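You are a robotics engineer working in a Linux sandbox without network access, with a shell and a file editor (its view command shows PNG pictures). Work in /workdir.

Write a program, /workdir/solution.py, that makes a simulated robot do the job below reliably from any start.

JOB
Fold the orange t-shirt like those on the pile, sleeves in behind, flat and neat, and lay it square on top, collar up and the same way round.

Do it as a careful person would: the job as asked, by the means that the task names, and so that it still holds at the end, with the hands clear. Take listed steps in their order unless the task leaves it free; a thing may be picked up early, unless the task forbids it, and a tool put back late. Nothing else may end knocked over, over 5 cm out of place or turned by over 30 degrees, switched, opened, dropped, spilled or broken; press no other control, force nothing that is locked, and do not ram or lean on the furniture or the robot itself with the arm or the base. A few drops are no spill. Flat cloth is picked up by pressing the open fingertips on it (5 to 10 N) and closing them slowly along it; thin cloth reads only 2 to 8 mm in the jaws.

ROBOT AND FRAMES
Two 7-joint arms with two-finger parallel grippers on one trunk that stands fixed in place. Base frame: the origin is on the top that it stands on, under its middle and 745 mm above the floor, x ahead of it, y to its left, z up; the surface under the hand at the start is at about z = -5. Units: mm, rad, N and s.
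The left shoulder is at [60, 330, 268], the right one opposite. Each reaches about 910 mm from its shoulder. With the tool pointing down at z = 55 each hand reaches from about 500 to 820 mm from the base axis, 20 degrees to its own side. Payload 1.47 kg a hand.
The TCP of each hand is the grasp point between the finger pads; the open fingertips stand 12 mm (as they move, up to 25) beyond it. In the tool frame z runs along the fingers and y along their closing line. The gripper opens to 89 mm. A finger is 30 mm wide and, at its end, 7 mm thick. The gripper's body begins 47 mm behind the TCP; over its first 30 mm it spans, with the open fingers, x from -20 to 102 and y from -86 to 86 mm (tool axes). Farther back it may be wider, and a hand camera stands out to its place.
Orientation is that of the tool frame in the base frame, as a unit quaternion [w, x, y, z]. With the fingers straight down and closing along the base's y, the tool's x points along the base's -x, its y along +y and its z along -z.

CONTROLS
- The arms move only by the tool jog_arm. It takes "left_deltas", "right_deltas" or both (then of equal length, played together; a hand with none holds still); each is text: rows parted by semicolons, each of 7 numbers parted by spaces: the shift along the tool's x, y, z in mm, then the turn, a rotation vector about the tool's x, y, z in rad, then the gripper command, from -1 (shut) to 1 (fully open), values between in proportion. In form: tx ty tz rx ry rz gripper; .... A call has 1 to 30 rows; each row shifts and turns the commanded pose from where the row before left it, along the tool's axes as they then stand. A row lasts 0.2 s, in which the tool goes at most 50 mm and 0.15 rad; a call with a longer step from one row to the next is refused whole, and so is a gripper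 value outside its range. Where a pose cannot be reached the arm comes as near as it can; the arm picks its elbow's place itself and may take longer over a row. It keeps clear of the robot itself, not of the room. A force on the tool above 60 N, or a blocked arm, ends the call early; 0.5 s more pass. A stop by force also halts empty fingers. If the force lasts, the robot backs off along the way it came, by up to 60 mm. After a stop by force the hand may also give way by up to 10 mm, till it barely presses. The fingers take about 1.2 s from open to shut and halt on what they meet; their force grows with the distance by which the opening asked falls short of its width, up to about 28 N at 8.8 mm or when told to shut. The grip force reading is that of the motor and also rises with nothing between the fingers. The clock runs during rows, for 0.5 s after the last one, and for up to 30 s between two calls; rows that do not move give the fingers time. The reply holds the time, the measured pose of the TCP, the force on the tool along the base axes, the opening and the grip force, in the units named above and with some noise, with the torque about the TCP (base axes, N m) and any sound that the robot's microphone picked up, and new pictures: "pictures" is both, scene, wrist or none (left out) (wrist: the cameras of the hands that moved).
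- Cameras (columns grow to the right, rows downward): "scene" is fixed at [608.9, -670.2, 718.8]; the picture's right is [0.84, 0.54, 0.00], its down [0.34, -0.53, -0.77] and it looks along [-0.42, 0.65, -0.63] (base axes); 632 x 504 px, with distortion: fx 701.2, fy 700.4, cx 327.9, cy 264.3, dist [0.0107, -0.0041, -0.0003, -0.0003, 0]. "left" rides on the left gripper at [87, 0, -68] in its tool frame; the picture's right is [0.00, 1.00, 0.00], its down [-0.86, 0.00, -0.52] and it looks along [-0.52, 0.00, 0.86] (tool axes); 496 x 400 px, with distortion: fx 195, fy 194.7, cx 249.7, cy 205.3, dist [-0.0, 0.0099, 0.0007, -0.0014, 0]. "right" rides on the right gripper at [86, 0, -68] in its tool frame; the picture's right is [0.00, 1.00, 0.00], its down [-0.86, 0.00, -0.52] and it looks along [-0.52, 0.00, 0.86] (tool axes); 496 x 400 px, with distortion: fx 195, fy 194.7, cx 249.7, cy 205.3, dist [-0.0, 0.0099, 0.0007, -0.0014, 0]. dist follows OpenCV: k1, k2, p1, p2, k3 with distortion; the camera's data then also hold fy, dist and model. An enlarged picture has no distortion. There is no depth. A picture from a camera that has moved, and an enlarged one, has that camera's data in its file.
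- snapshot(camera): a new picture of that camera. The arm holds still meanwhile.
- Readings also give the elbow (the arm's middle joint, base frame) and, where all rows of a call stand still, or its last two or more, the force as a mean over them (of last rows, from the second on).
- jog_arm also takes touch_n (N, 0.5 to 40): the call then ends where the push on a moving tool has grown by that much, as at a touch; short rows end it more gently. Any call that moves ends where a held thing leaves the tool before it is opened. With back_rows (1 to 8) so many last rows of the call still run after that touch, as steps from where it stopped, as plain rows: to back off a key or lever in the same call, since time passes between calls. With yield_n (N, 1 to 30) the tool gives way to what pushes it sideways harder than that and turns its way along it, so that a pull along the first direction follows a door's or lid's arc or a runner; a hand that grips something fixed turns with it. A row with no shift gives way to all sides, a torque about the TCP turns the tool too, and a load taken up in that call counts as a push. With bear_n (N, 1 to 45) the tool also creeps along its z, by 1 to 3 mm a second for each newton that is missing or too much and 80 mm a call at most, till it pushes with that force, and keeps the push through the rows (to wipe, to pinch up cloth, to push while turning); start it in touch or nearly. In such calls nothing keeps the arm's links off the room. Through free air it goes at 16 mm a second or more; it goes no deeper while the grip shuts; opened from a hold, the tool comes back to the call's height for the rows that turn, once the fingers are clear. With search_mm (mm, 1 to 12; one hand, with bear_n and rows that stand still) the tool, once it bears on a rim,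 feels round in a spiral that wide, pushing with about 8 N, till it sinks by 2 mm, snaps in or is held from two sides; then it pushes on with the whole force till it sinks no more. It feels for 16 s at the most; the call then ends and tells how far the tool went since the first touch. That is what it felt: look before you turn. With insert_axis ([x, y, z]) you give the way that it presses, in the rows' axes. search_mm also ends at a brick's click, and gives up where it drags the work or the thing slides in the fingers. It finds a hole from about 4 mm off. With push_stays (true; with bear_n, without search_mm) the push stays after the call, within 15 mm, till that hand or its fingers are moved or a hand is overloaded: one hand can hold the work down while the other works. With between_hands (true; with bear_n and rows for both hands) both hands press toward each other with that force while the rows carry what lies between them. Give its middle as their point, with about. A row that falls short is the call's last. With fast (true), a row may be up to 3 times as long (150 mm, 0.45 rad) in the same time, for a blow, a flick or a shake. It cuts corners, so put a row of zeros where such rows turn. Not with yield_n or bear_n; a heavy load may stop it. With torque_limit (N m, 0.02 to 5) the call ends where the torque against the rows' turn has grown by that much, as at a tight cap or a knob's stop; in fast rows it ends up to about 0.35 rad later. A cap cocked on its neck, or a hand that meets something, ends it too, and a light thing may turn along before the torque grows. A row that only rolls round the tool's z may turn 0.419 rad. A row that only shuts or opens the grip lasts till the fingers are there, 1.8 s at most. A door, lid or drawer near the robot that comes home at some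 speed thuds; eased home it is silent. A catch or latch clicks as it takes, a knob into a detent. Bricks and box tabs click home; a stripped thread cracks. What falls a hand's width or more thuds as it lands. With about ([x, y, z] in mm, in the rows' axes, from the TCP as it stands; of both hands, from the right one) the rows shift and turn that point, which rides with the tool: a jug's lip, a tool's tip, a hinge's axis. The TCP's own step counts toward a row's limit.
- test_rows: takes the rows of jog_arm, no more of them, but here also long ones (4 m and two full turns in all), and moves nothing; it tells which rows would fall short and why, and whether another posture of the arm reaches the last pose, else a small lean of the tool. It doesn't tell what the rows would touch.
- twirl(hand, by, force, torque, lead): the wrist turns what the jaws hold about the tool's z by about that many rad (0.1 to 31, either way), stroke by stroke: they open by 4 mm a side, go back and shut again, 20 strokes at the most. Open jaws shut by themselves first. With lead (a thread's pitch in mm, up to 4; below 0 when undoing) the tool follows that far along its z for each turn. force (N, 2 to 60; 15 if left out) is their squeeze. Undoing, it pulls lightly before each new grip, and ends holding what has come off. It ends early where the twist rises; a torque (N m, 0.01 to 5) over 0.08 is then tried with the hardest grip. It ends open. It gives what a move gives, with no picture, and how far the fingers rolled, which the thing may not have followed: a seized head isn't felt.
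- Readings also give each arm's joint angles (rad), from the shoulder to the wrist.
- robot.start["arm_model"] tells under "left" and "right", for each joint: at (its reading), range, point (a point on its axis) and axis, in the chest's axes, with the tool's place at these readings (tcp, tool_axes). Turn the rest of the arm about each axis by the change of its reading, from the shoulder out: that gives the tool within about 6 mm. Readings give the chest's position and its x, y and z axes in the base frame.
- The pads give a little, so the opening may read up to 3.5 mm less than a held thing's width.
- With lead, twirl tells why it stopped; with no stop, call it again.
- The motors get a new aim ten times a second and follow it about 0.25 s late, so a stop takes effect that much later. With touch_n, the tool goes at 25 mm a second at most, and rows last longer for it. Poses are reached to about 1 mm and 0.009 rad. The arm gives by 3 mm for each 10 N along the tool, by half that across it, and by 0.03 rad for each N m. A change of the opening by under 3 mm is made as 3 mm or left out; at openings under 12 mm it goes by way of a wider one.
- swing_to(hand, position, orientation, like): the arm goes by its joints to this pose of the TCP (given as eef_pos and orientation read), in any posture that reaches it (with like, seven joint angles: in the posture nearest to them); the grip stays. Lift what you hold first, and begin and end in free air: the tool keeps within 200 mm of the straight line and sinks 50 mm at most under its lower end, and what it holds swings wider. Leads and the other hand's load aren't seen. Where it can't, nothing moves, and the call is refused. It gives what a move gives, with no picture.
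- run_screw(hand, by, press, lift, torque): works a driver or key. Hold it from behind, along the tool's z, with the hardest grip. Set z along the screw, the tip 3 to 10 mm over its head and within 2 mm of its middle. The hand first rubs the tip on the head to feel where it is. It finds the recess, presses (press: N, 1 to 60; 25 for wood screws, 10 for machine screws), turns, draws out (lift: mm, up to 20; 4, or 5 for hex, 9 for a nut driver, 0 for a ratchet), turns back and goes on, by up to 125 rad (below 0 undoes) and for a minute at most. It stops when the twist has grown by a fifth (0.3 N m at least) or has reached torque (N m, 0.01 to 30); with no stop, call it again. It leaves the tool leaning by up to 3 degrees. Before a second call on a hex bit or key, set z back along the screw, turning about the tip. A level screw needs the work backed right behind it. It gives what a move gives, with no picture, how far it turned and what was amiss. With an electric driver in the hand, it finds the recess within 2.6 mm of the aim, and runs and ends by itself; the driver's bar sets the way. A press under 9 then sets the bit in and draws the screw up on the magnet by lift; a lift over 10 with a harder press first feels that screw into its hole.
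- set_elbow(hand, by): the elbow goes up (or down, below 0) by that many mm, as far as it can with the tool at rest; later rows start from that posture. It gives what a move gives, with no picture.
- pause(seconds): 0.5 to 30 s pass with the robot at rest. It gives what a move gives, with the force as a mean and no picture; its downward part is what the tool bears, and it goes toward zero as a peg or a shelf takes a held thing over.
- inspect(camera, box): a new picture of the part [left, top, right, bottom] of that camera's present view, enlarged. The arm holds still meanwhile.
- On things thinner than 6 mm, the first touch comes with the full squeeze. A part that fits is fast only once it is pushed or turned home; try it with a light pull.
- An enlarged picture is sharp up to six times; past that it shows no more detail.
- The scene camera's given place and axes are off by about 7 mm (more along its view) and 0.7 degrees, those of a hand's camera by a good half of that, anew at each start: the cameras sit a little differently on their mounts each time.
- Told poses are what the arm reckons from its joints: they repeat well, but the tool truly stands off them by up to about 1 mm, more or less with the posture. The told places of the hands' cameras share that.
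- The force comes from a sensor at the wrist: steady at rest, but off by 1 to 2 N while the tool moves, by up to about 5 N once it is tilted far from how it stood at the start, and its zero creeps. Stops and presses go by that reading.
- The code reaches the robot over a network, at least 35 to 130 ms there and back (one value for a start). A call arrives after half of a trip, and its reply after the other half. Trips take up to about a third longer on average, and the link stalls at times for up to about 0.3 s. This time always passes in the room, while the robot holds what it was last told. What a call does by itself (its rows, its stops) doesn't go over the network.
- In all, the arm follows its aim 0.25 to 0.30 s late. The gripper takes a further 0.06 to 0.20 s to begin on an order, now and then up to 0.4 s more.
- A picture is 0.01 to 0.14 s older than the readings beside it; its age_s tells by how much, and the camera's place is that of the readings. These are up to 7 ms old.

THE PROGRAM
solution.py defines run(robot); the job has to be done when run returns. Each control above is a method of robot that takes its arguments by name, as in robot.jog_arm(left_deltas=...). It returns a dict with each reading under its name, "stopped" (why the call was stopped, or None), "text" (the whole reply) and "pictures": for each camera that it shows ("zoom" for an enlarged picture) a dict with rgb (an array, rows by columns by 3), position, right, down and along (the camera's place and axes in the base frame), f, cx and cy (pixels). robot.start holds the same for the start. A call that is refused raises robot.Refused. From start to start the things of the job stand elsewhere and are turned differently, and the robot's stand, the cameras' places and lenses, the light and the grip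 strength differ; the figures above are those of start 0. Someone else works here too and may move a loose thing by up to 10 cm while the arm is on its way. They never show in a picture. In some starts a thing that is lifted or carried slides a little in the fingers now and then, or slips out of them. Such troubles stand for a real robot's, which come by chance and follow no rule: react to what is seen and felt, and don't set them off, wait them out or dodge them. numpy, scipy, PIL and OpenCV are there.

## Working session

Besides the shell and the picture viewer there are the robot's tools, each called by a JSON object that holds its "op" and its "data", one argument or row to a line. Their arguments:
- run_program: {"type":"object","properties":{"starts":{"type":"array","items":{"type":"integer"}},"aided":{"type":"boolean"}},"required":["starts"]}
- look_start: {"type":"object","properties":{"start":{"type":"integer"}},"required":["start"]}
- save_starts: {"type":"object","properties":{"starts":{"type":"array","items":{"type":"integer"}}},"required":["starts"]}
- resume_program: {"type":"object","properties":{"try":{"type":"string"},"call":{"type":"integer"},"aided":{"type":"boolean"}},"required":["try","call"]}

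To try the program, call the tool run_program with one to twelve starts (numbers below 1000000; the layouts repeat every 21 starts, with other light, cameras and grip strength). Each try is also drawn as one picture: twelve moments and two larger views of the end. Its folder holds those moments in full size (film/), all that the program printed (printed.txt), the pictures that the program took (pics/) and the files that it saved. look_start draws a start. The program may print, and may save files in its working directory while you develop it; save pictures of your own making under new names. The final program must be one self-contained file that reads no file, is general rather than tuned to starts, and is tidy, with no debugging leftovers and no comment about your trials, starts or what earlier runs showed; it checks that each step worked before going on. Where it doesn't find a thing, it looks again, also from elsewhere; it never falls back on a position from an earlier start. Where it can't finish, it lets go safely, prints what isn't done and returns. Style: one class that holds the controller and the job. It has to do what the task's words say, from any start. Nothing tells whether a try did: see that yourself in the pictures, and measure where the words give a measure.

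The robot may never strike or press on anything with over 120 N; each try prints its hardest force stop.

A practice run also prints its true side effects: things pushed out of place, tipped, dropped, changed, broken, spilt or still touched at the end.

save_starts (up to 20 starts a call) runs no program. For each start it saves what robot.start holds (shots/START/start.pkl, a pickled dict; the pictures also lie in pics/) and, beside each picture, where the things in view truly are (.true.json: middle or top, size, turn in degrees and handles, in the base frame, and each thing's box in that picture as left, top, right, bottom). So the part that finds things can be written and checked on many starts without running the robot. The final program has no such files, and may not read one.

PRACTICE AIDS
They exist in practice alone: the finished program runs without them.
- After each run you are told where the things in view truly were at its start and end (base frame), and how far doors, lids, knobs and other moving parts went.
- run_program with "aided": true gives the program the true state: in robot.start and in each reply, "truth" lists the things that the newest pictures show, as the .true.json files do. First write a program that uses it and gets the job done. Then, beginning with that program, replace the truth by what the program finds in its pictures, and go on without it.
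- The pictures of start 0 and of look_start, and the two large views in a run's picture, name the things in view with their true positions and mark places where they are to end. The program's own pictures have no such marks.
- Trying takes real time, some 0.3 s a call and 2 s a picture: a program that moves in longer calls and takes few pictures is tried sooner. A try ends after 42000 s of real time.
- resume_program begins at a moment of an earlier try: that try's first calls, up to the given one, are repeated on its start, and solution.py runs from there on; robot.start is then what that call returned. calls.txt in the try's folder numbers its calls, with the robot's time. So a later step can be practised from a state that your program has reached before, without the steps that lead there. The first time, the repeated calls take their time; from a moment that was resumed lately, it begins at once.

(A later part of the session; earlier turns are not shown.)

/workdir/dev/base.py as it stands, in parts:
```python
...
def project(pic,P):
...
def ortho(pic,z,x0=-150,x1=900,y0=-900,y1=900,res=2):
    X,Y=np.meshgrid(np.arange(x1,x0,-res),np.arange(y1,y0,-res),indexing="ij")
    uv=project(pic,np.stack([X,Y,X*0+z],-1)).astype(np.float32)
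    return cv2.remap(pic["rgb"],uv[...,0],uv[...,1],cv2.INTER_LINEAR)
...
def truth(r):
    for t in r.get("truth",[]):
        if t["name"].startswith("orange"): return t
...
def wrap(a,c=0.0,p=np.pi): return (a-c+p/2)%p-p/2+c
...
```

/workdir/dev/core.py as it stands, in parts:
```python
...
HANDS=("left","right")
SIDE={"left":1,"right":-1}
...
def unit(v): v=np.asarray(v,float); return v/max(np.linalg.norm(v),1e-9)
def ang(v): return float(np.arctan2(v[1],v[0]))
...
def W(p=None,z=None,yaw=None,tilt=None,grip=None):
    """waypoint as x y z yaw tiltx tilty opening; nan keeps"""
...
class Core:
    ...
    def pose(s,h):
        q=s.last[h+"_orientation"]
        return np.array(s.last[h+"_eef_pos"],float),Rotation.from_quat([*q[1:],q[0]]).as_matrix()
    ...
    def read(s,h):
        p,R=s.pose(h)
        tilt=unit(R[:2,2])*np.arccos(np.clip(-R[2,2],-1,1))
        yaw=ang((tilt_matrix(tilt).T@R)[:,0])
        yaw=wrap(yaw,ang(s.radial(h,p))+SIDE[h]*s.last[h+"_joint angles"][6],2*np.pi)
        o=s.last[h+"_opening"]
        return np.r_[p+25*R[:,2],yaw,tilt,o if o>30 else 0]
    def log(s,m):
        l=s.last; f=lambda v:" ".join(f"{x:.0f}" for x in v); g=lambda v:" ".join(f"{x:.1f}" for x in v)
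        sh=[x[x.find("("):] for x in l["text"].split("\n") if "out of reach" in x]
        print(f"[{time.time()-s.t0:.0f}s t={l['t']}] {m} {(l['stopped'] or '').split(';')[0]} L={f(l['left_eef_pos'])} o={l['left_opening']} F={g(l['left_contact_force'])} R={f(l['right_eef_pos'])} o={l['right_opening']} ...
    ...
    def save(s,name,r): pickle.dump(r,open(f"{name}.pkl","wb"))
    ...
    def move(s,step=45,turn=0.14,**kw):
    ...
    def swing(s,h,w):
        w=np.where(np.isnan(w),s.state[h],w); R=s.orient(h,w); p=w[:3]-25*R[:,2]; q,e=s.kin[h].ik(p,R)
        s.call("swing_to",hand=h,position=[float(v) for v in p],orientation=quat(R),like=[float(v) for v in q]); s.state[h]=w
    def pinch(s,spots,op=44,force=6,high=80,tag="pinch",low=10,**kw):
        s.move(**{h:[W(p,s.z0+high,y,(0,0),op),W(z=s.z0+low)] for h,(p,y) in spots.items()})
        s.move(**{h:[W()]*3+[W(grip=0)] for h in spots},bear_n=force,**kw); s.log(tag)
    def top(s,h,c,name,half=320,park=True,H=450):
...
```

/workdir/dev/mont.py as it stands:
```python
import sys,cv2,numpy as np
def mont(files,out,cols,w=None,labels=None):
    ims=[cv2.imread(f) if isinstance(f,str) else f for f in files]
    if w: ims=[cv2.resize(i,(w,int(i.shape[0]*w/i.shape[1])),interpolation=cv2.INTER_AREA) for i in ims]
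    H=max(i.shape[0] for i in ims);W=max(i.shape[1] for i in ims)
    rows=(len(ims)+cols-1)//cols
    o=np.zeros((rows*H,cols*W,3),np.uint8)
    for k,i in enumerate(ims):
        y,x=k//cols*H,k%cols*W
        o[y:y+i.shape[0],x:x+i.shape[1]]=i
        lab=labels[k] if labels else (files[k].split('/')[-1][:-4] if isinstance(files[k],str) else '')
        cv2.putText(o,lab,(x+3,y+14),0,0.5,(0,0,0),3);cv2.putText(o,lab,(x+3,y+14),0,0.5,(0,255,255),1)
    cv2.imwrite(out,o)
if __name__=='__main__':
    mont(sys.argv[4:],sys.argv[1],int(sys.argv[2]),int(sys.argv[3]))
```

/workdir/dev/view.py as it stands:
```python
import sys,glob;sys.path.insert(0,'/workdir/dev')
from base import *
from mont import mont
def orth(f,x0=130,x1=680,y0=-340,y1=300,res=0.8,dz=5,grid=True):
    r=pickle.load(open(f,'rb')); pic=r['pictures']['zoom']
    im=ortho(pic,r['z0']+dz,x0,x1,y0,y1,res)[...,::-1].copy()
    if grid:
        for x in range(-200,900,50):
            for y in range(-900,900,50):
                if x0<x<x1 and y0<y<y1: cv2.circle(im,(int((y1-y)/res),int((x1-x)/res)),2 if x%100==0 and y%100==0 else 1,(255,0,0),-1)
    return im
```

```bash
cd /workdir; d=runs/018_start0; cut -c1-150 $d/log.txt;  python3 dev/mont.py /tmp/a.png 4 480 $(ls $d/pics/*.png)
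```

```text
[2s t=116.3] swung[0.691, -0.073, 0.122, 2.131, 0.007, 1.082, 2.381]  L=331 400 323 o=88.8 F=0.1 -0.2 -0.2 R=366 -5 226 o=88.8 F=0.4 0.2 0.1 
[7s t=117.9] low[0.782, 0.295, 0.033, 2.332, -0.023, 0.517, 2.405]  L=331 400 323 o=88.8 F=0.1 -0.2 -0.3 R=366 -4 26 o=70.0 F=-0.2 -0.5 2.4 
[91s t=124.5] packet[0.778, 0.288, 0.035, 2.335, -0.019, 0.511, 2.398]  L=331 400 323 o=88.8 F=0.1 -0.3 -0.2 R=367 -4 29 o=5.9 F=1.3 0.1 8.7 
[139s t=128.3] drag[0.11, 0.089, -0.407, 2.597, 0.075, 0.475, 0.803]  L=331 400 323 o=88.8 F=0.1 -0.4 -0.3 R=415 -442 36 o=5.3 F=0.4 0.6 0.3 
[196s t=132.5] down[-0.606, -0.696, -1.052, 2.957, -0.321, 0.75, -0.068]  L=331 400 323 o=88.8 F=0.0 -0.6 -0.1 R=154 -553 77 o=5.3 F=1.3 1.1 0.3 
[210s t=134.5] placed[-0.726, -0.991, -0.709, 2.7, -0.18, 1.3, 0.051]  L=331 400 323 o=88.8 F=0.0 -0.5 -0.1 R=140 -557 223 o=50.5 F=0.8 1.3 -0.1 
[214s t=139.5] end own=[[356, -513, 47], [309, -459, 42], [223, -534, 49], [195, -526, 53]] neck=[325, -484, 39] open=0.25 top=93.0  L=331 400 323 o=8
```

View /tmp/a.png

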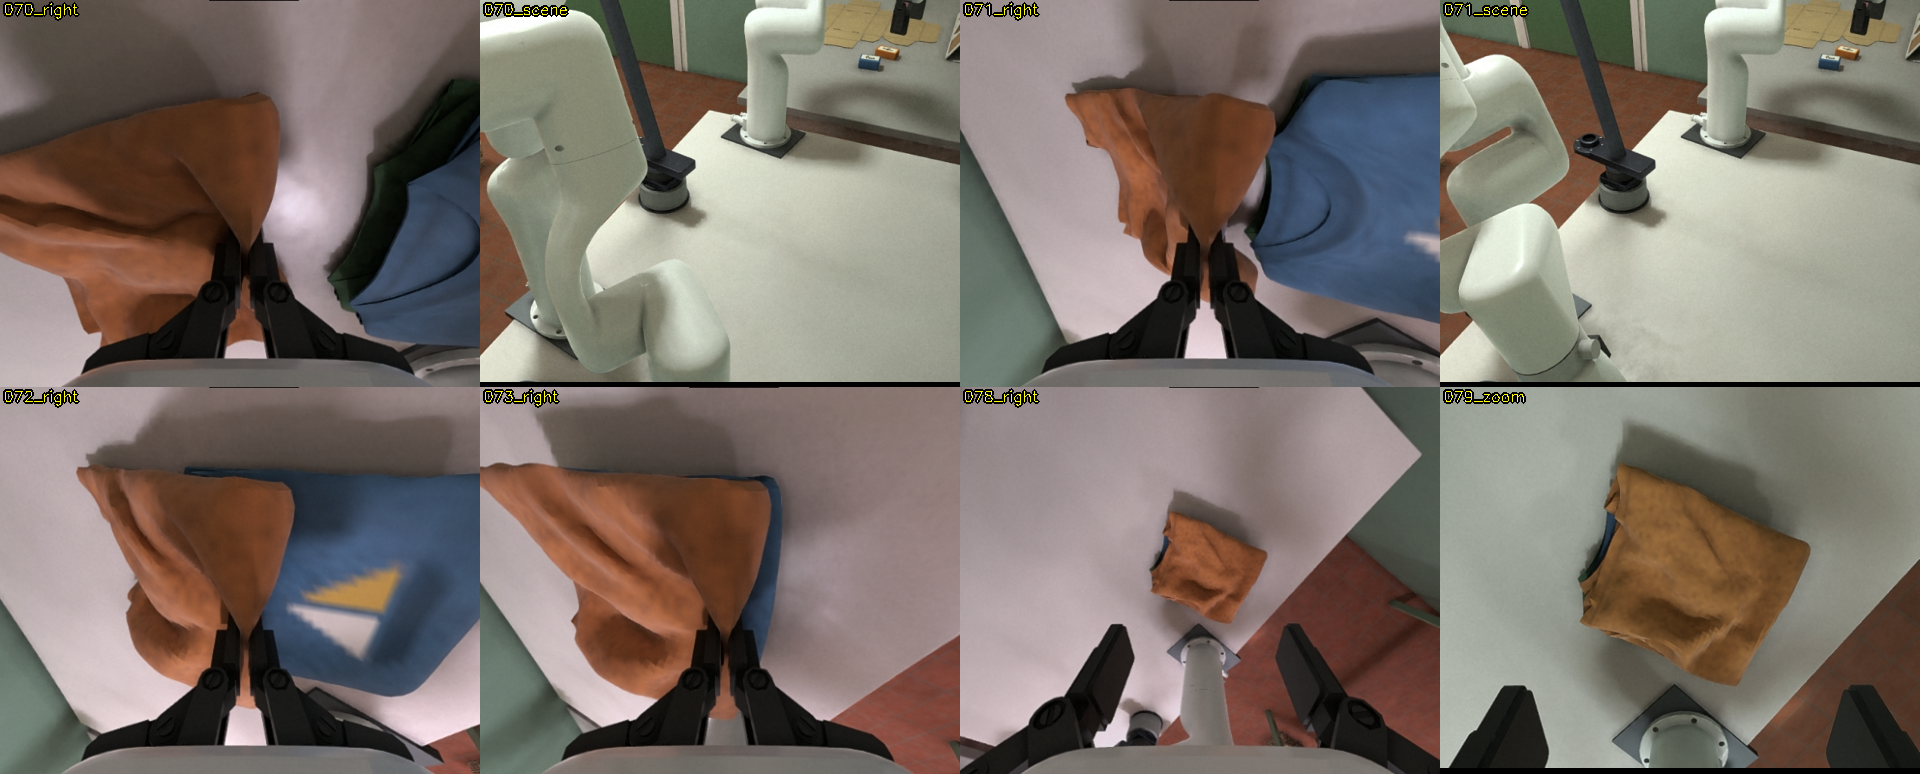

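```bash
cd /workdir; cat runs/010_start0/solution.py; cat > /tmp/v.py <<E
import sys,glob,json;sys.path.insert(0,'dev')
from view import *
ims=[]
for i in (0,1,4,7,8,12,13,17):
    s=pickle.load(open(f'shots/{i}/start.pkl','rb'))
    for cam in ('scene','left','right'):
        t=[t for t in json.load(open(f'shots/{i}/pics/000_{cam}.true.json'))['things'] if 'orange' in t['name']]
        if t: break
    t=t[0]; c=np.array(t['centre'])
    pics=list(s['pictures'].values())
    def sc(p):
        uv=project(p,t['corners'][2]); 
        return p['f']/np.linalg.norm(np.array(p['position'])-c)*(40<uv[0]<p['rgb'].shape[1]-40 and 30<uv[1]<p['rgb'].shape[0]-60)
    p=max(pics,key=sc)
    im=ortho(p,5,c[0]-160,c[0]+160,c[1]-160,c[1]+160,0.7)[...,::-1].copy()
    for k,o in enumerate(t['own_corners']): cv2.circle(im,(int((c[1]+160-o[1])/.7),int((c[0]+160-o[0])/.7)),3,(255,0,0) if k<2 else (0,255,0),-1)
    ims.append(im)
mont(ims,'/tmp/a.png',4)
E
python3 /tmp/v.py
```

```text
import sys,os
sys.path.insert(0,'/workdir/dev')
from core import *
def run(robot):
    try: go(Core(robot),robot)
    except Abort: pass
def go(b,robot):
    n=int(os.getcwd().split("start")[-1])
    k=[0,4,9,16,21,25,30,37,42,46,51,58].index(n); mode=k//4
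    t=truth(robot.start); c=np.array(t["centre"]); b.z0=z0=t["own_corners"][3][2]-2
    g=np.array(t["corners"][2]); d=unit((c-g)[:2]); g[:2]+=d*18
    yaw=wrap(ang(d))
    b.swing("left",W([380,300,330],yaw=-0.6,tilt=(0,0)))
    b.swing("right",W(g,130,yaw))
    b.pinch({"right":(g[:2],yaw)})
    if mode==0:
        u=b.radial("left",[400,-110])
        r=b.move(right=[W(z=200),W([400,-110,730],yaw=0.6)],left=[W(),W(np.array([400,-110])-u*150,330,ang(u),u*1.4,60)])
        r=b.call("snapshot",camera="left"); b.log("hang "+str(tstr(r)))
        p=np.array(truth(r)["own_corners"][2])+[0,0,6]
        r=b.move(left=[W(p-np.r_[u*90,-15]),W(p-np.r_[u*8,0])],pictures="wrist")
        r=b.move(left=W(grip=0),pictures="wrist"); b.log("second "+str(tstr(r)))
        r=b.move(left=[W(z=330,tilt=(0,0)),W([520,170,430],yaw=-1.57)],right=[W(z=660),W([520,-170,430],yaw=1.57)],pictures="both"); b.log("spread "+str(tstr(r)))
    else:
        r=b.move(right=[W(z=200),W([400,60,520]),W([400,160,440]),W([400,-60,150]),W([400,-230,70])],left=[W(),W([400,430,330]),W(),W(),W()]); b.log("laid")
        r=b.top("left",[400,90],"laid",park=False,half=260,H=400)
        own=np.array(truth(r)["own_corners"])
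        p=own[2 if mode==1 else 1][:2]; d=unit(b.pose("right")[0][:2]-p)
        b.pinch({"left":(p+d*12,wrap(ang(d),-1.0))})
        r=b.move(left=[W(z=150),W([520,170,430],yaw=-1.57,tilt=(0,0))],right=[W(z=150),W([520,-170,430],yaw=1.57,tilt=(0,0))],pictures="both"); b.log("spread "+str(tstr(r)))
    w=170; f0=r["right_contact_force"][1]-r["left_contact_force"][1]
    for i in range(7):
        w+=12
        r=b.move(left=W([520,w]),right=W([520,-w])); b.log(f"w{w}")
        if r["right_contact_force"][1]-r["left_contact_force"][1]-f0>2.5: break
    w-=5
    r=b.move(**{h:[W([620,SIDE[h]*w,380]),W([370,SIDE[h]*w,70]),W([250,SIDE[h]*w,36],tilt=(0,0))] for h in HANDS},pictures="both"); b.log("down "+str(tstr(r)))
    r=b.move(**{h:[W(grip=40),W([270,SIDE[h]*(w+20),150])] for h in HANDS})
    b.top("left",[400,0],"flat")
```

View /tmp/a.png

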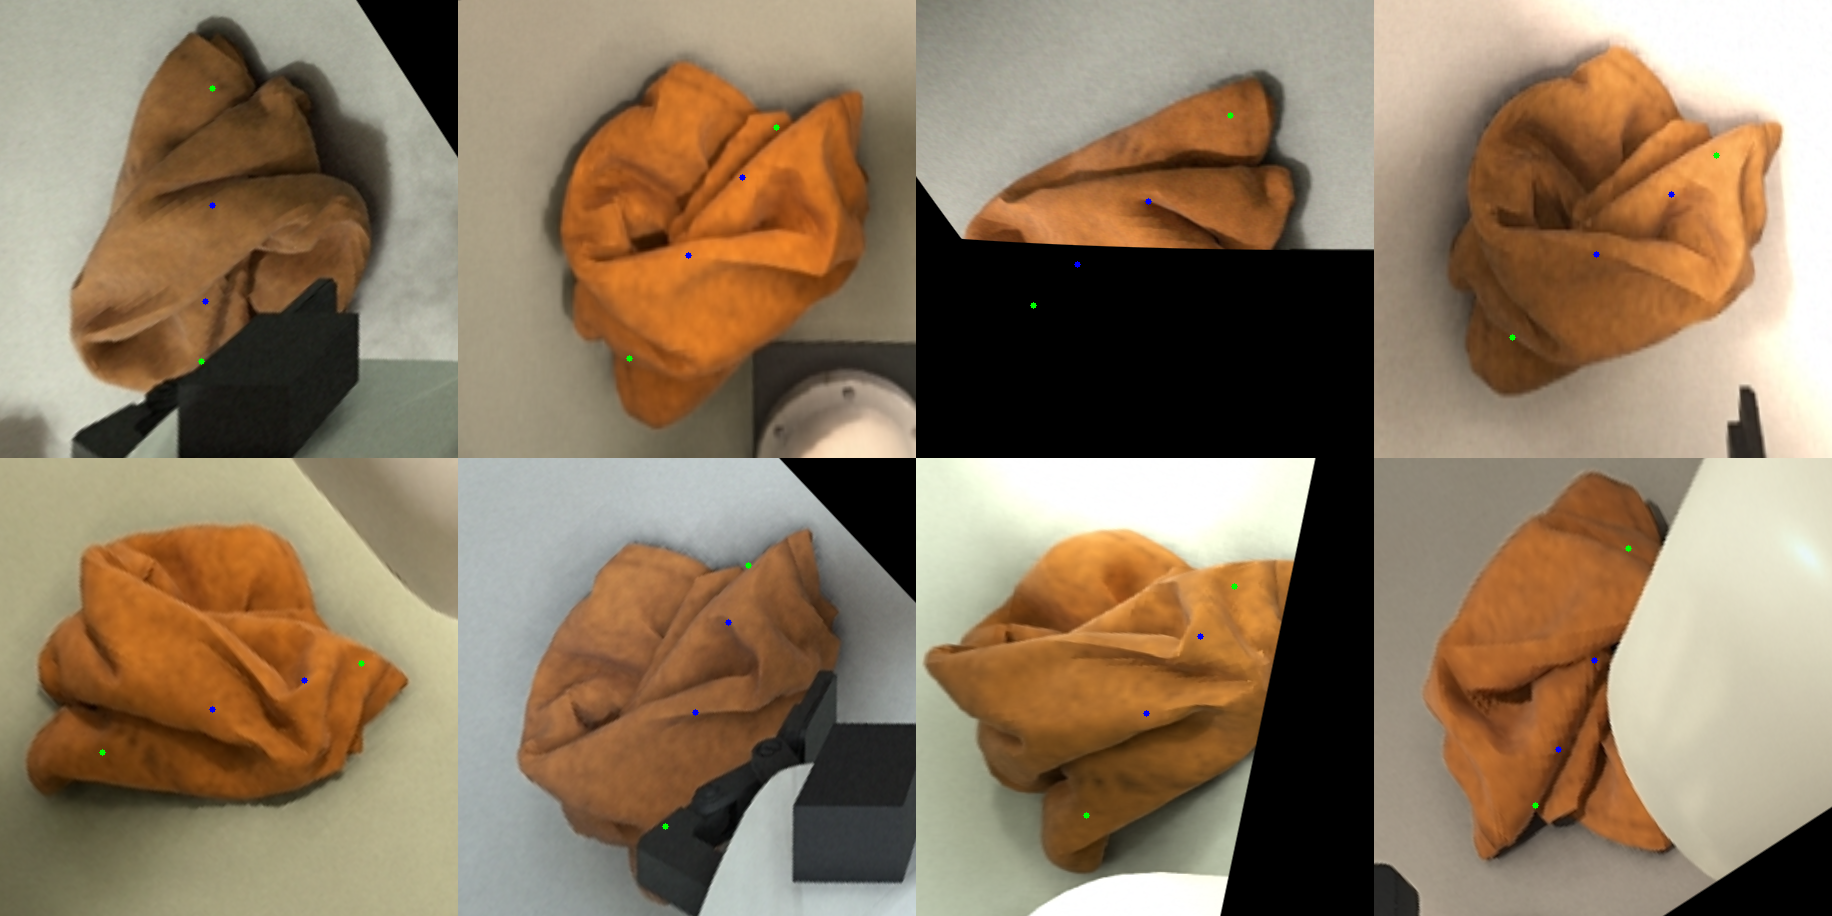

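```bash
cd /workdir; cat > /tmp/v.py <<E
import sys,os;sys.path.insert(0,'dev')
from view import *
S=[21,25,42,46,51,58]
mont([orth(f'runs/010_start{s}/{n}.pkl',130,680,-320,320,2) for n in('laid','flat') for s in S if os.path.exists(f'runs/010_start{s}/{n}.pkl')],'/tmp/a.png',6,None)
E
python3 /tmp/v.py
cat > solution.py <<'E'
import sys,os
sys.path.insert(0,'/workdir/dev')
from core import *
def run(robot):
    try: go(Core(robot),robot)
    except Abort: pass
def go(b,robot):
    fake=getattr(robot,"fake",lambda *a:0) if type(robot).__name__=="Mock" else (lambda *a:0)
    n=int(os.getcwd().split("start")[-1])
    k=[0,4,9,16,21,25,30,37,42,46,51,58].index(n)
    t=truth(robot.start); c=np.array(t["centre"]); b.z0=z0=t["own_corners"][3][2]-2
    g=np.array(t["corners"][2]); d=unit((c-g)[:2]); g[:2]+=d*12
    yaw=wrap(ang(d))
    b.swing("left",W([380,300,330],yaw=-0.6,tilt=(0,0)))
    b.swing("right",W(g,100,yaw))
    b.pinch({"right":(g[:2],yaw)},op=32,low=6)
    r=b.move(right=[W(z=200),W([400,60,500]),W([400,160,420]),W([400,-60,130]),W([400,-230,50])],left=[W(),W([400,430,330]),W(),W(),W()]); b.log("laid")
    fake([[490,-247,0],[535,50,0],[400,197,1],[251,-238,6]],[300,-37,0])
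    r=b.top("left",[400,90],"laid",park=False,half=260,H=400)
    own=np.array(truth(r)["own_corners"])
    p=own[2][:2]; d=unit(b.pose("right")[0][:2]-p)
    b.pinch({"left":(p+d*12,wrap(ang(d),-1.0))},op=32,low=3)
    r=b.move(left=[W(z=150),W([600,195,400],yaw=-1.57,tilt=(0,0))],right=[W(z=150),W([600,-195,400],yaw=1.57,tilt=(0,0))]); b.log("spread")
    r=b.move(**{h:[W([620,SIDE[h]*202,360]),W([370,SIDE[h]*202,45]),W([250,SIDE[h]*202,z0+14]),W(grip=40),W([270,SIDE[h]*222,130])] for h in HANDS})
    fake([[490,-247,0],[535,50,0],[233,197,1],[251,-238,6]],[300,-37,0])
    r=b.top("left",[400,0],"a_sleeves")
    for it in range(3):
        own=np.array(truth(r)["own_corners"])[:,:2]
        hem=dict(zip(("right","left"),sorted(own[:2],key=lambda p:p[1])))
        e=unit(hem["left"]-hem["right"]); nrm=np.array([e[1],-e[0]]); out=nrm*(1 if it==0 else -1)
        P={h:hem[h]-out*2-e*SIDE[h]*17 for h in HANDS}
        for h in HANDS[::-1]:
            if abs(b.last[h+"_joint angles"][2] if h+"_joint angles" in b.last else 9)>0: b.swing(h,W([P[h][0],SIDE[h]*max(140,SIDE[h]*P[h][1])],150,ang(e*SIDE[h]),(0,0),30))
        b.pinch({h:(P[h],ang(e*SIDE[h])) for h in HANDS},op=30,low=2,force=7,tag="hem")
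        w=np.linalg.norm(P["left"]-P["right"])/2
        lift=k%3; sh=[0,-200,60][lift] if it==0 else -300
        r=b.move(**{h:[W(P[h]+out*sh,450),W([560,SIDE[h]*(w-2),450],yaw=SIDE[h]*1.57)] for h in HANDS},pictures="wrist"); b.save(f"hang{it}",r); b.log("hang")
        lay=(k//3+it)%4
        if lay==2: b.move(**{h:[W(z=520),W(z=440),W(z=520),W(z=440),W(z=520),W(z=450)] for h in HANDS},fast=True,step=140)
        Y=lambda h:SIDE[h]*(w-1)
        if lay==3:
            b.move(**{h:[W([400,Y(h),450]),W(),W([640,Y(h),430]),W([300,Y(h),70])] for h in HANDS},fast=True,step=135,turn=.4)
            b.move(**{h:[W([170,Y(h),z0+14],tilt=(.5,0))] for h in HANDS})
        elif lay==1: b.move(**{h:[W([650,Y(h),430]),W([640,Y(h),330]),W([360,Y(h),60]),W([170,Y(h),z0+14],tilt=(.5,0))] for h in HANDS})
        else: b.move(**{h:[W([650,Y(h),420]),W([300,Y(h),70]),W([170,Y(h),z0+14],tilt=(.5,0))] for h in HANDS})
        b.move(**{h:[W(grip=26),W([155,Y(h),z0+22]),W(z=100),W([300,Y(h)*1.3,200],tilt=(0,0))] for h in HANDS})
        fake([[180,-152,0],[180,152,0],[480,245,1],[480,-245,6]],[580,0,0])
        r=b.top("left",[400,0],f"b_flat{it}")
E
python3 dev/mock.py 0 16 30 58
```

```text
call 16 left unreachable [193. 129.  46.] [ 1.15 -0.36  0.    3.02 -0.61  0.57  3.  ]
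call 16 right unreachable [ 193. -129.   46.] [ 1.16 -0.36  0.    3.02 -0.61  0.57  3.  ]
call 16 left unreachable [160. 128.  31.] [ 1.38 -0.26  0.    3.   -0.77  0.64  3.  ]
call 16 right unreachable [ 160. -128.   31.] [ 1.38 -0.26  0.    3.   -0.77  0.64  3.  ]
call 17 left unreachable [160. 128.  31.] [ 1.38 -0.26  0.    3.   -0.77  0.64  3.  ]
call 17 right unreachable [ 160. -128.   31.] [ 1.38 -0.26  0.    3.   -0.77  0.64  3.  ]
call 17 left unreachable [145. 128.  38.] [ 1.48 -0.31  0.    3.01 -0.71  0.7   3.  ]
0 ok 82.5
call 16 left unreachable [200. 129.  41.] [ 1.12 -0.33  0.    3.02 -0.69  0.53  3.  ]
call 16 right unreachable [ 200. -129.   41.] [ 1.12 -0.33  0.    3.02 -0.69  0.53  3.  ]
call 16 left unreachable [160. 128.  30.] [ 1.38 -0.25  0.    3.   -0.78  0.64  3.  ]
call 16 right unreachable [ 160. -128.   30.] [ 1.38 -0.25  0.    3.   -0.78  0.64  3.  ]
call 17 left unreachable [160. 128.  30.] [ 1.38 -0.25  0.    3.   -0.78  0.64  3.  ]
call 17 right unreachable [ 160. -128.   30.] [ 1.38 -0.25  0.    3.   -0.78  0.64  3.  ]
call 17 left unreachable [145. 128.  37.] [ 1.48 -0.3   0.    3.01 -0.71  0.7   3.  ]
16 ok 83.4
call 16 left unreachable [193. 129.  49.] [ 1.16 -0.38  0.    3.02 -0.6   0.59  3.  ]
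call 16 right unreachable [ 193. -129.   49.] [ 1.16 -0.38  0.    3.02 -0.6   0.59  3.  ]
call 16 left unreachable [160. 128.  35.] [ 1.39 -0.28  0.    3.01 -0.75  0.66  3.  ]
call 16 right unreachable [ 160. -128.   35.] [ 1.39 -0.28  0.    3.01 -0.75  0.66  3.  ]
call 17 left unreachable [160. 128.  35.] [ 1.39 -0.28  0.    3.01 -0.75  0.66  3.  ]
call 17 right unreachable [ 160. -128.   35.] [ 1.39 -0.28  0.    3.01 -0.75  0.66  3.  ]
call 17 left unreachable [145. 128.  42.] [ 1.48 -0.33  0.    3.01 -0.69  0.72  3.  ]
30 ok 81.1
call 17 left unreachable [193. 129.  45.] [ 1.15 -0.35  0.    3.02 -0.62  0.57  3.  ]
call 17 right unreachable [ 193. -129.   45.] [ 1.15 -0.35  0.    3.02 -0.62  0.57  3.  ]
call 17 left unreachable [160. 128.  30.] [ 1.38 -0.25  0.    3.   -0.78  0.64  3.  ]
call 17 right unreachable [ 160. -128.   30.] [ 1.38 -0.25  0.    3.   -0.78  0.64  3.  ]
call 18 left unreachable [160. 128.  30.] [ 1.38 -0.25  0.    3.   -0.78  0.64  3.  ]
call 18 right unreachable [ 160. -128.   30.] [ 1.38 -0.25  0.    3.   -0.78  0.64  3.  ]
call 18 left unreachable [145. 128.  37.] [ 1.48 -0.3   0.    3.01 -0.71  0.7   3.  ]
58 ok 80.5
```

View /tmp/a.png

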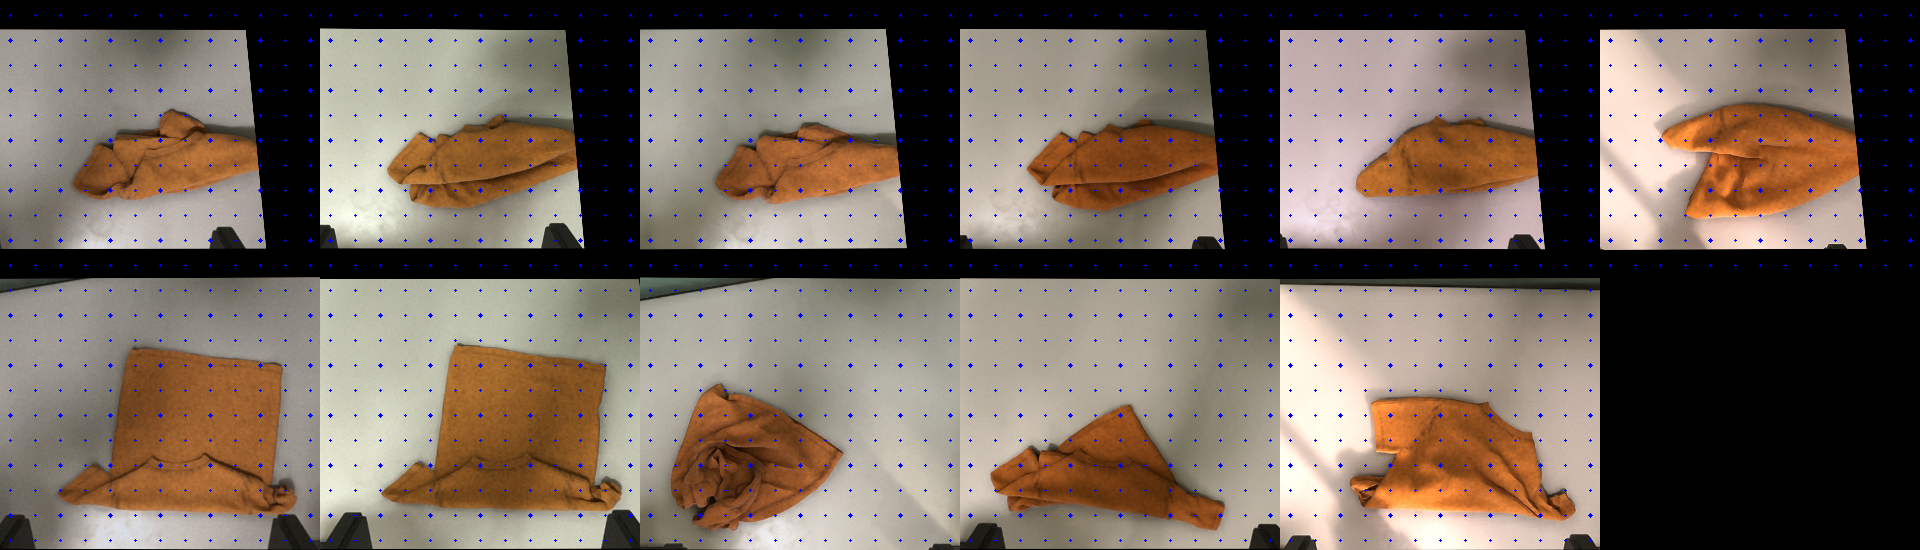

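```bash
cd /workdir; sed -i 's/ang(e\*SIDE\[h\])/ang(-e*SIDE[h])/g; s/yaw=SIDE\[h\]\*1.57/yaw=-SIDE[h]*1.57/' solution.py; python3 dev/mock.py 0 16 30 58 4 9
```

```text
call 16 collision -1.5109620531505286 {'left': array([193., 129.,  46.]), 'right': array([ 193., -129.,   46.])}
call 17 collision -6.684770627601189 {'left': array([160., 128.,  31.]), 'right': array([ 160., -128.,   31.])}
call 22 collision -4.53461964772702 {'left': array([160., 130.,  31.]), 'right': array([ 160., -130.,   31.])}
call 23 collision -4.53461964772702 {'left': array([160., 130.,  31.]), 'right': array([ 160., -130.,   31.])}
0 ok 82.5
call 16 collision -6.689934900749343 {'left': array([160., 128.,  30.]), 'right': array([ 160., -128.,   30.])}
call 17 collision -6.689934900749343 {'left': array([160., 128.,  30.]), 'right': array([ 160., -128.,   30.])}
call 23 collision -4.620517010542642 {'left': array([160., 130.,  30.]), 'right': array([ 160., -130.,   30.])}
call 24 collision -4.620517010542642 {'left': array([160., 130.,  30.]), 'right': array([ 160., -130.,   30.])}
16 ok 83.4
call 16 collision -1.5035113782938154 {'left': array([193., 129.,  49.]), 'right': array([ 193., -129.,   49.])}
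call 17 collision -6.676921989564512 {'left': array([160., 128.,  35.]), 'right': array([ 160., -128.,   35.])}
call 23 collision -4.61990910028323 {'left': array([160., 130.,  35.]), 'right': array([ 160., -130.,   35.])}
call 24 collision -4.61990910028323 {'left': array([160., 130.,  35.]), 'right': array([ 160., -130.,   35.])}
30 ok 81.3
call 17 collision -1.5501991209724082 {'left': array([193., 129.,  45.]), 'right': array([ 193., -129.,   45.])}
call 18 collision -6.872245175722945 {'left': array([160., 128.,  30.]), 'right': array([ 160., -128.,   30.])}
call 23 collision -4.573405204137906 {'left': array([160., 130.,  30.]), 'right': array([ 160., -130.,   30.])}
call 24 collision -4.573405204137906 {'left': array([160., 130.,  30.]), 'right': array([ 160., -130.,   30.])}
58 ok 80.5
call 16 collision -1.5065812377700212 {'left': array([193., 129.,  44.]), 'right': array([ 193., -129.,   44.])}
call 17 collision -6.966205658545114 {'left': array([160., 128.,  28.]), 'right': array([ 160., -128.,   28.])}
call 22 collision -4.48965356093472 {'left': array([160., 130.,  28.]), 'right': array([ 160., -130.,   28.])}
call 23 collision -4.48965356093472 {'left': array([160., 130.,  28.]), 'right': array([ 160., -130.,   28.])}
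4 ok 84.7
call 15 collision -1.5791332446573776 {'left': array([193., 129.,  49.]), 'right': array([ 193., -129.,   49.])}
call 16 collision -6.758186234783608 {'left': array([160., 128.,  35.]), 'right': array([ 160., -128.,   35.])}
call 21 collision -4.529027234597649 {'left': array([160., 130.,  35.]), 'right': array([ 160., -130.,   35.])}
call 22 collision -4.529027234597649 {'left': array([160., 130.,  35.]), 'right': array([ 160., -130.,   35.])}
9 ok 82.2
```

```bash
cd /workdir; sed -i 's/\[170,Y/[180,Y/g; s/\[155,Y/[165,Y/' solution.py
```

```text
(no output)
```

{"op": "run_program", "data": {
  "starts": [0,4,9,16,21,25,30,37,42,46,51,58],
  "aided": true
}}

```text
start 0: the program ran to its end; ended at 118 s after 47 calls; force stops 0; side effects: none; picture: runs/019_start0/film.png
truly, at the start (base frame, mm): orange t-shirt middle [255.0, -180.0, 21.0], its own corners (two of the hem, then the upper outer ends) [[271.0, -169.0, -3.0], [204.0, -164.0, -3.0], [162.0, -161.0, 1.0], [353.0, -169.0, -4.0]], the middle of its top edge [161.0, -114.0, -3.0], 24% lying open; folded blue t-shirt middle [241.0, -515.0, 27.0], turned -67.0 degrees; folded green t-shirt middle [249.0, -501.0, 5.0], turned -70.0 degrees
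truly, at the end (base frame, mm): orange t-shirt middle [394.0, 7.0, 0.0], its own corners (two of the hem, then the upper outer ends) [[171.0, -156.0, 5.0], [164.0, 154.0, 7.0], [475.0, 173.0, -4.0], [527.0, -126.0, 14.0]], the middle of its top edge [595.0, 8.0, -2.0], 92% lying open; folded blue t-shirt middle [241.0, -515.0, 27.0], turned -67.0 degrees; folded green t-shirt middle [249.0, -501.0, 5.0], turned -70.0 degrees

start 4: the program ran to its end; ended at 120 s after 47 calls; force stops 0; side effects: none; picture: runs/019_start4/film.png
truly, at the start (base frame, mm): orange t-shirt middle [266.0, -110.0, 18.0], its own corners (two of the hem, then the upper outer ends) [[285.0, -113.0, -7.0], [241.0, -63.0, -7.0], [212.0, -32.0, -3.0], [345.0, -170.0, -7.0]], the middle of its top edge [244.0, 3.0, -6.0], 24% lying open; folded blue t-shirt middle [256.0, -481.0, 23.0], turned -92.0 degrees; folded green t-shirt middle [267.0, -477.0, 2.0], turned -95.0 degrees
truly, at the end (base frame, mm): orange t-shirt middle [391.0, -9.0, 0.0], its own corners (two of the hem, then the upper outer ends) [[197.0, -118.0, -3.0], [166.0, 131.0, 3.0], [481.0, 131.0, -7.0], [468.0, -166.0, -7.0]], the middle of its top edge [584.0, 9.0, -3.0], 80% lying open; folded blue t-shirt middle [256.0, -481.0, 23.0], turned -92.0 degrees; folded green t-shirt middle [267.0, -477.0, 2.0], turned -95.0 degrees

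start 9: the program ran to its end; ended at 121 s after 46 calls; force stops 0; side effects: none; picture: runs/019_start9/film.png
truly, at the start (base frame, mm): orange t-shirt middle [240.0, -14.0, 24.0], its own corners (two of the hem, then the upper outer ends) [[258.0, -7.0, 0.0], [195.0, 14.0, 0.0], [154.0, 26.0, 4.0], [339.0, -25.0, 0.0]], the middle of its top edge [164.0, 72.0, 0.0], 24% lying open; folded blue t-shirt middle [277.0, -471.0, 30.0], turned -102.0 degrees; folded green t-shirt middle [287.0, -474.0, 9.0], turned -105.0 degrees
truly, at the end (base frame, mm): orange t-shirt middle [393.0, 21.0, 3.0], its own corners (two of the hem, then the upper outer ends) [[171.0, -149.0, 1.0], [166.0, 151.0, 7.0], [460.0, 212.0, 0.0], [489.0, -178.0, 0.0]], the middle of its top edge [593.0, 35.0, 0.0], 94% lying open; folded blue t-shirt middle [277.0, -471.0, 30.0], turned -102.0 degrees; folded green t-shirt middle [287.0, -474.0, 9.0], turned -105.0 degrees

start 16: the program ran to its end; ended at 115 s after 48 calls; force stops 0; side effects: none; picture: runs/019_start16/film.png
truly, at the start (base frame, mm): orange t-shirt middle [177.0, -138.0, 20.0], its own corners (two of the hem, then the upper outer ends) [[194.0, -145.0, -5.0], [162.0, -86.0, -4.0], [141.0, -50.0, 0.0], [241.0, -213.0, -5.0]], the middle of its top edge [180.0, -23.0, -4.0], 24% lying open; folded blue t-shirt middle [62.0, -570.0, 25.0], turned -103.0 degrees; folded green t-shirt middle [72.0, -572.0, 4.0], turned -106.0 degrees
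truly, at the end (base frame, mm): orange t-shirt middle [394.0, 3.0, 0.0], its own corners (two of the hem, then the upper outer ends) [[174.0, -155.0, -3.0], [171.0, 154.0, 7.0], [531.0, 224.0, -1.0], [535.0, -203.0, 2.0]], the middle of its top edge [468.0, 19.0, -4.0], 84% lying open; folded blue t-shirt middle [62.0, -570.0, 25.0], turned -103.0 degrees; folded green t-shirt middle [72.0, -572.0, 4.0], turned -106.0 degrees

start 21: the program ran to its end; ended at 114 s after 48 calls; force stops 0; side effects: none; picture: runs/019_start21/film.png
truly, at the start (base frame, mm): orange t-shirt middle [255.0, -180.0, 21.0], its own corners (two of the hem, then the upper outer ends) [[271.0, -169.0, -3.0], [204.0, -164.0, -3.0], [162.0, -161.0, 1.0], [353.0, -169.0, -4.0]], the middle of its top edge [161.0, -114.0, -3.0], 24% lying open; folded blue t-shirt middle [241.0, -515.0, 27.0], turned -67.0 degrees; folded green t-shirt middle [249.0, -501.0, 5.0], turned -70.0 degrees
truly, at the end (base frame, mm): orange t-shirt middle [391.0, 17.0, 2.0], its own corners (two of the hem, then the upper outer ends) [[174.0, -148.0, 1.0], [170.0, 150.0, 5.0], [531.0, 205.0, -2.0], [515.0, -196.0, 8.0]], the middle of its top edge [510.0, 30.0, -3.0], 86% lying open; folded blue t-shirt middle [241.0, -515.0, 27.0], turned -67.0 degrees; folded green t-shirt middle [249.0, -501.0, 5.0], turned -70.0 degrees

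start 25: the program ran to its end; ended at 114 s after 48 calls; force stops 0; side effects: none; picture: runs/019_start25/film.png
truly, at the start (base frame, mm): orange t-shirt middle [266.0, -110.0, 18.0], its own corners (two of the hem, then the upper outer ends) [[285.0, -113.0, -7.0], [241.0, -63.0, -7.0], [212.0, -32.0, -3.0], [345.0, -170.0, -7.0]], the middle of its top edge [244.0, 3.0, -6.0], 24% lying open; folded blue t-shirt middle [256.0, -481.0, 23.0], turned -92.0 degrees; folded green t-shirt middle [267.0, -477.0, 2.0], turned -95.0 degrees
truly, at the end (base frame, mm): orange t-shirt middle [396.0, 18.0, -3.0], its own corners (two of the hem, then the upper outer ends) [[175.0, -154.0, -2.0], [166.0, 160.0, -1.0], [504.0, 259.0, -3.0], [524.0, -121.0, 15.0]], the middle of its top edge [548.0, 30.0, -6.0], 91% lying open; folded blue t-shirt middle [256.0, -481.0, 23.0], turned -92.0 degrees; folded green t-shirt middle [267.0, -477.0, 2.0], turned -95.0 degrees

start 30: the program ran to its end; ended at 119 s after 47 calls; force stops 0; side effects: none; picture: runs/019_start30/film.png
truly, at the start (base frame, mm): orange t-shirt middle [240.0, -14.0, 24.0], its own corners (two of the hem, then the upper outer ends) [[258.0, -7.0, 0.0], [195.0, 14.0, 0.0], [154.0, 26.0, 4.0], [339.0, -25.0, 0.0]], the middle of its top edge [164.0, 72.0, 0.0], 24% lying open; folded blue t-shirt middle [277.0, -471.0, 30.0], turned -102.0 degrees; folded green t-shirt middle [287.0, -474.0, 9.0], turned -105.0 degrees
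truly, at the end (base frame, mm): orange t-shirt middle [392.0, 13.0, 4.0], its own corners (two of the hem, then the upper outer ends) [[172.0, -151.0, 2.0], [169.0, 157.0, 8.0], [457.0, 206.0, 0.0], [497.0, -169.0, 0.0]], the middle of its top edge [588.0, 20.0, 0.0], 93% lying open; folded blue t-shirt middle [277.0, -471.0, 30.0], turned -102.0 degrees; folded green t-shirt middle [287.0, -474.0, 9.0], turned -105.0 degrees

start 37: the program ran to its end; ended at 118 s after 48 calls; force stops 0; side effects: none; picture: runs/019_start37/film.png
truly, at the start (base frame, mm): orange t-shirt middle [177.0, -138.0, 20.0], its own corners (two of the hem, then the upper outer ends) [[194.0, -145.0, -5.0], [162.0, -86.0, -4.0], [141.0, -50.0, 0.0], [241.0, -213.0, -5.0]], the middle of its top edge [180.0, -23.0, -4.0], 24% lying open
truly, at the end (base frame, mm): orange t-shirt middle [384.0, -4.0, -1.0], its own corners (two of the hem, then the upper outer ends) [[169.0, -158.0, 2.0], [167.0, 158.0, 2.0], [489.0, 152.0, -5.0], [461.0, -171.0, -5.0]], the middle of its top edge [585.0, -11.0, -4.0], 94% lying open; folded blue t-shirt middle [62.0, -570.0, 25.0], turned -103.0 degrees; folded green t-shirt middle [72.0, -572.0, 4.0], turned -106.0 degrees

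start 42: the program ran to its end; ended at 112 s after 48 calls; force stops 0; side effects: none; picture: runs/019_start42/film.png
truly, at the start (base frame, mm): orange t-shirt middle [255.0, -180.0, 21.0], its own corners (two of the hem, then the upper outer ends) [[271.0, -169.0, -3.0], [204.0, -164.0, -3.0], [162.0, -161.0, 1.0], [353.0, -169.0, -4.0]], the middle of its top edge [161.0, -114.0, -3.0], 24% lying open; folded blue t-shirt middle [241.0, -515.0, 27.0], turned -67.0 degrees; folded green t-shirt middle [249.0, -501.0, 5.0], turned -70.0 degrees
truly, at the end (base frame, mm): orange t-shirt middle [386.0, 8.0, 0.0], its own corners (two of the hem, then the upper outer ends) [[163.0, -151.0, 6.0], [169.0, 152.0, 2.0], [484.0, 153.0, -4.0], [459.0, -171.0, -4.0]], the middle of its top edge [583.0, 7.0, -3.0], 91% lying open; folded blue t-shirt middle [241.0, -515.0, 27.0], turned -67.0 degrees; folded green t-shirt middle [249.0, -501.0, 5.0], turned -70.0 degrees

start 46: the program ran to its end; ended at 118 s after 47 calls; force stops 0; side effects: none; picture: runs/019_start46/film.png
truly, at the start (base frame, mm): orange t-shirt middle [266.0, -110.0, 18.0], its own corners (two of the hem, then the upper outer ends) [[285.0, -113.0, -7.0], [241.0, -63.0, -7.0], [212.0, -32.0, -3.0], [345.0, -170.0, -7.0]], the middle of its top edge [244.0, 3.0, -6.0], 24% lying open; folded blue t-shirt middle [256.0, -481.0, 23.0], turned -92.0 degrees; folded green t-shirt middle [267.0, -477.0, 2.0], turned -95.0 degrees
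truly, at the end (base frame, mm): orange t-shirt middle [398.0, 2.0, -3.0], its own corners (two of the hem, then the upper outer ends) [[175.0, -153.0, 6.0], [174.0, 158.0, 5.0], [492.0, 175.0, -7.0], [511.0, -158.0, 20.0]], the middle of its top edge [594.0, -5.0, -6.0], 92% lying open; folded blue t-shirt middle [256.0, -481.0, 23.0], turned -92.0 degrees; folded green t-shirt middle [267.0, -477.0, 2.0], turned -95.0 degrees

start 51: the program ran to its end; ended at 117 s after 46 calls; force stops 0; side effects: none; picture: runs/019_start51/film.png
truly, at the start (base frame, mm): orange t-shirt middle [240.0, -14.0, 24.0], its own corners (two of the hem, then the upper outer ends) [[258.0, -7.0, 0.0], [195.0, 14.0, 0.0], [154.0, 26.0, 4.0], [339.0, -25.0, 0.0]], the middle of its top edge [164.0, 72.0, 0.0], 24% lying open; folded blue t-shirt middle [277.0, -471.0, 30.0], turned -102.0 degrees; folded green t-shirt middle [287.0, -474.0, 9.0], turned -105.0 degrees
truly, at the end (base frame, mm): orange t-shirt middle [390.0, 6.0, 2.0], its own corners (two of the hem, then the upper outer ends) [[164.0, -150.0, 5.0], [167.0, 155.0, 11.0], [527.0, 141.0, 14.0], [504.0, -212.0, 17.0]], the middle of its top edge [588.0, 15.0, 0.0], 94% lying open; folded blue t-shirt middle [277.0, -471.0, 30.0], turned -102.0 degrees; folded green t-shirt middle [287.0, -474.0, 9.0], turned -105.0 degrees

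start 58: the program ran to its end; ended at 101 s after 43 calls; force stops 1, the hardest at 76 N; side effects: wh tee is still touched; picture: runs/019_start58/film.png
truly, at the start (base frame, mm): orange t-shirt middle [177.0, -138.0, 20.0], its own corners (two of the hem, then the upper outer ends) [[194.0, -145.0, -5.0], [162.0, -86.0, -4.0], [141.0, -50.0, 0.0], [241.0, -213.0, -5.0]], the middle of its top edge [180.0, -23.0, -4.0], 24% lying open; folded blue t-shirt middle [62.0, -570.0, 25.0], turned -103.0 degrees; folded green t-shirt middle [72.0, -572.0, 4.0], turned -106.0 degrees
truly, at the end (base frame, mm): orange t-shirt middle [653.0, 0.0, 166.0], its own corners (two of the hem, then the upper outer ends) [[632.0, -141.0, 385.0], [641.0, 152.0, 372.0], [650.0, 170.0, 16.0], [666.0, -134.0, 38.0]], the middle of its top edge [677.0, -1.0, -20.0], 16% lying open
```

```bash
cd /workdir; cat > /tmp/v.py <<E
import sys,os;sys.path.insert(0,'dev')
from view import *
S=[0,4,9,16,21,25,30,37,42,46,51,58]
def f(s,n):
    p=f'runs/019_start{s}/{n}.pkl'
    return orth(p,130,660,-280,280,2.25,grid=False) if os.path.exists(p) else np.zeros((10,10,3),np.uint8)
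mont([f(s,n) for s in S for n in('a_sleeves','b_flat0','b_flat1','b_flat2')],'/tmp/a.png',8,None,[f'{s} lift{k%3}' if i<0 else f'lay{(k//3+i)%4}' for k,s in enumerate(S) for i in (-1,0,1,2)])
E
python3 /tmp/v.py; grep ABORT runs/019*/log.txt | cut -c1-400
```

```text
runs/019_start58/log.txt:[1331s t=101.3] ABORT [[0.571, 0.456, -0.4, 1.016, 0.185, 1.56, -1.332], [0.614, 0.398, -0.426, 1.073, 0.173, 1.497, -1.328]] stopped in row 7 (right hand): the force on the tool passed its limit at 76 N (the readings are from after the stop) L=640 137 396 o=2.5 F=0.5 -0.1 -2.0 R=639 -134 413 o=1.9 F=-6.1 -0.9 -0.1 
```

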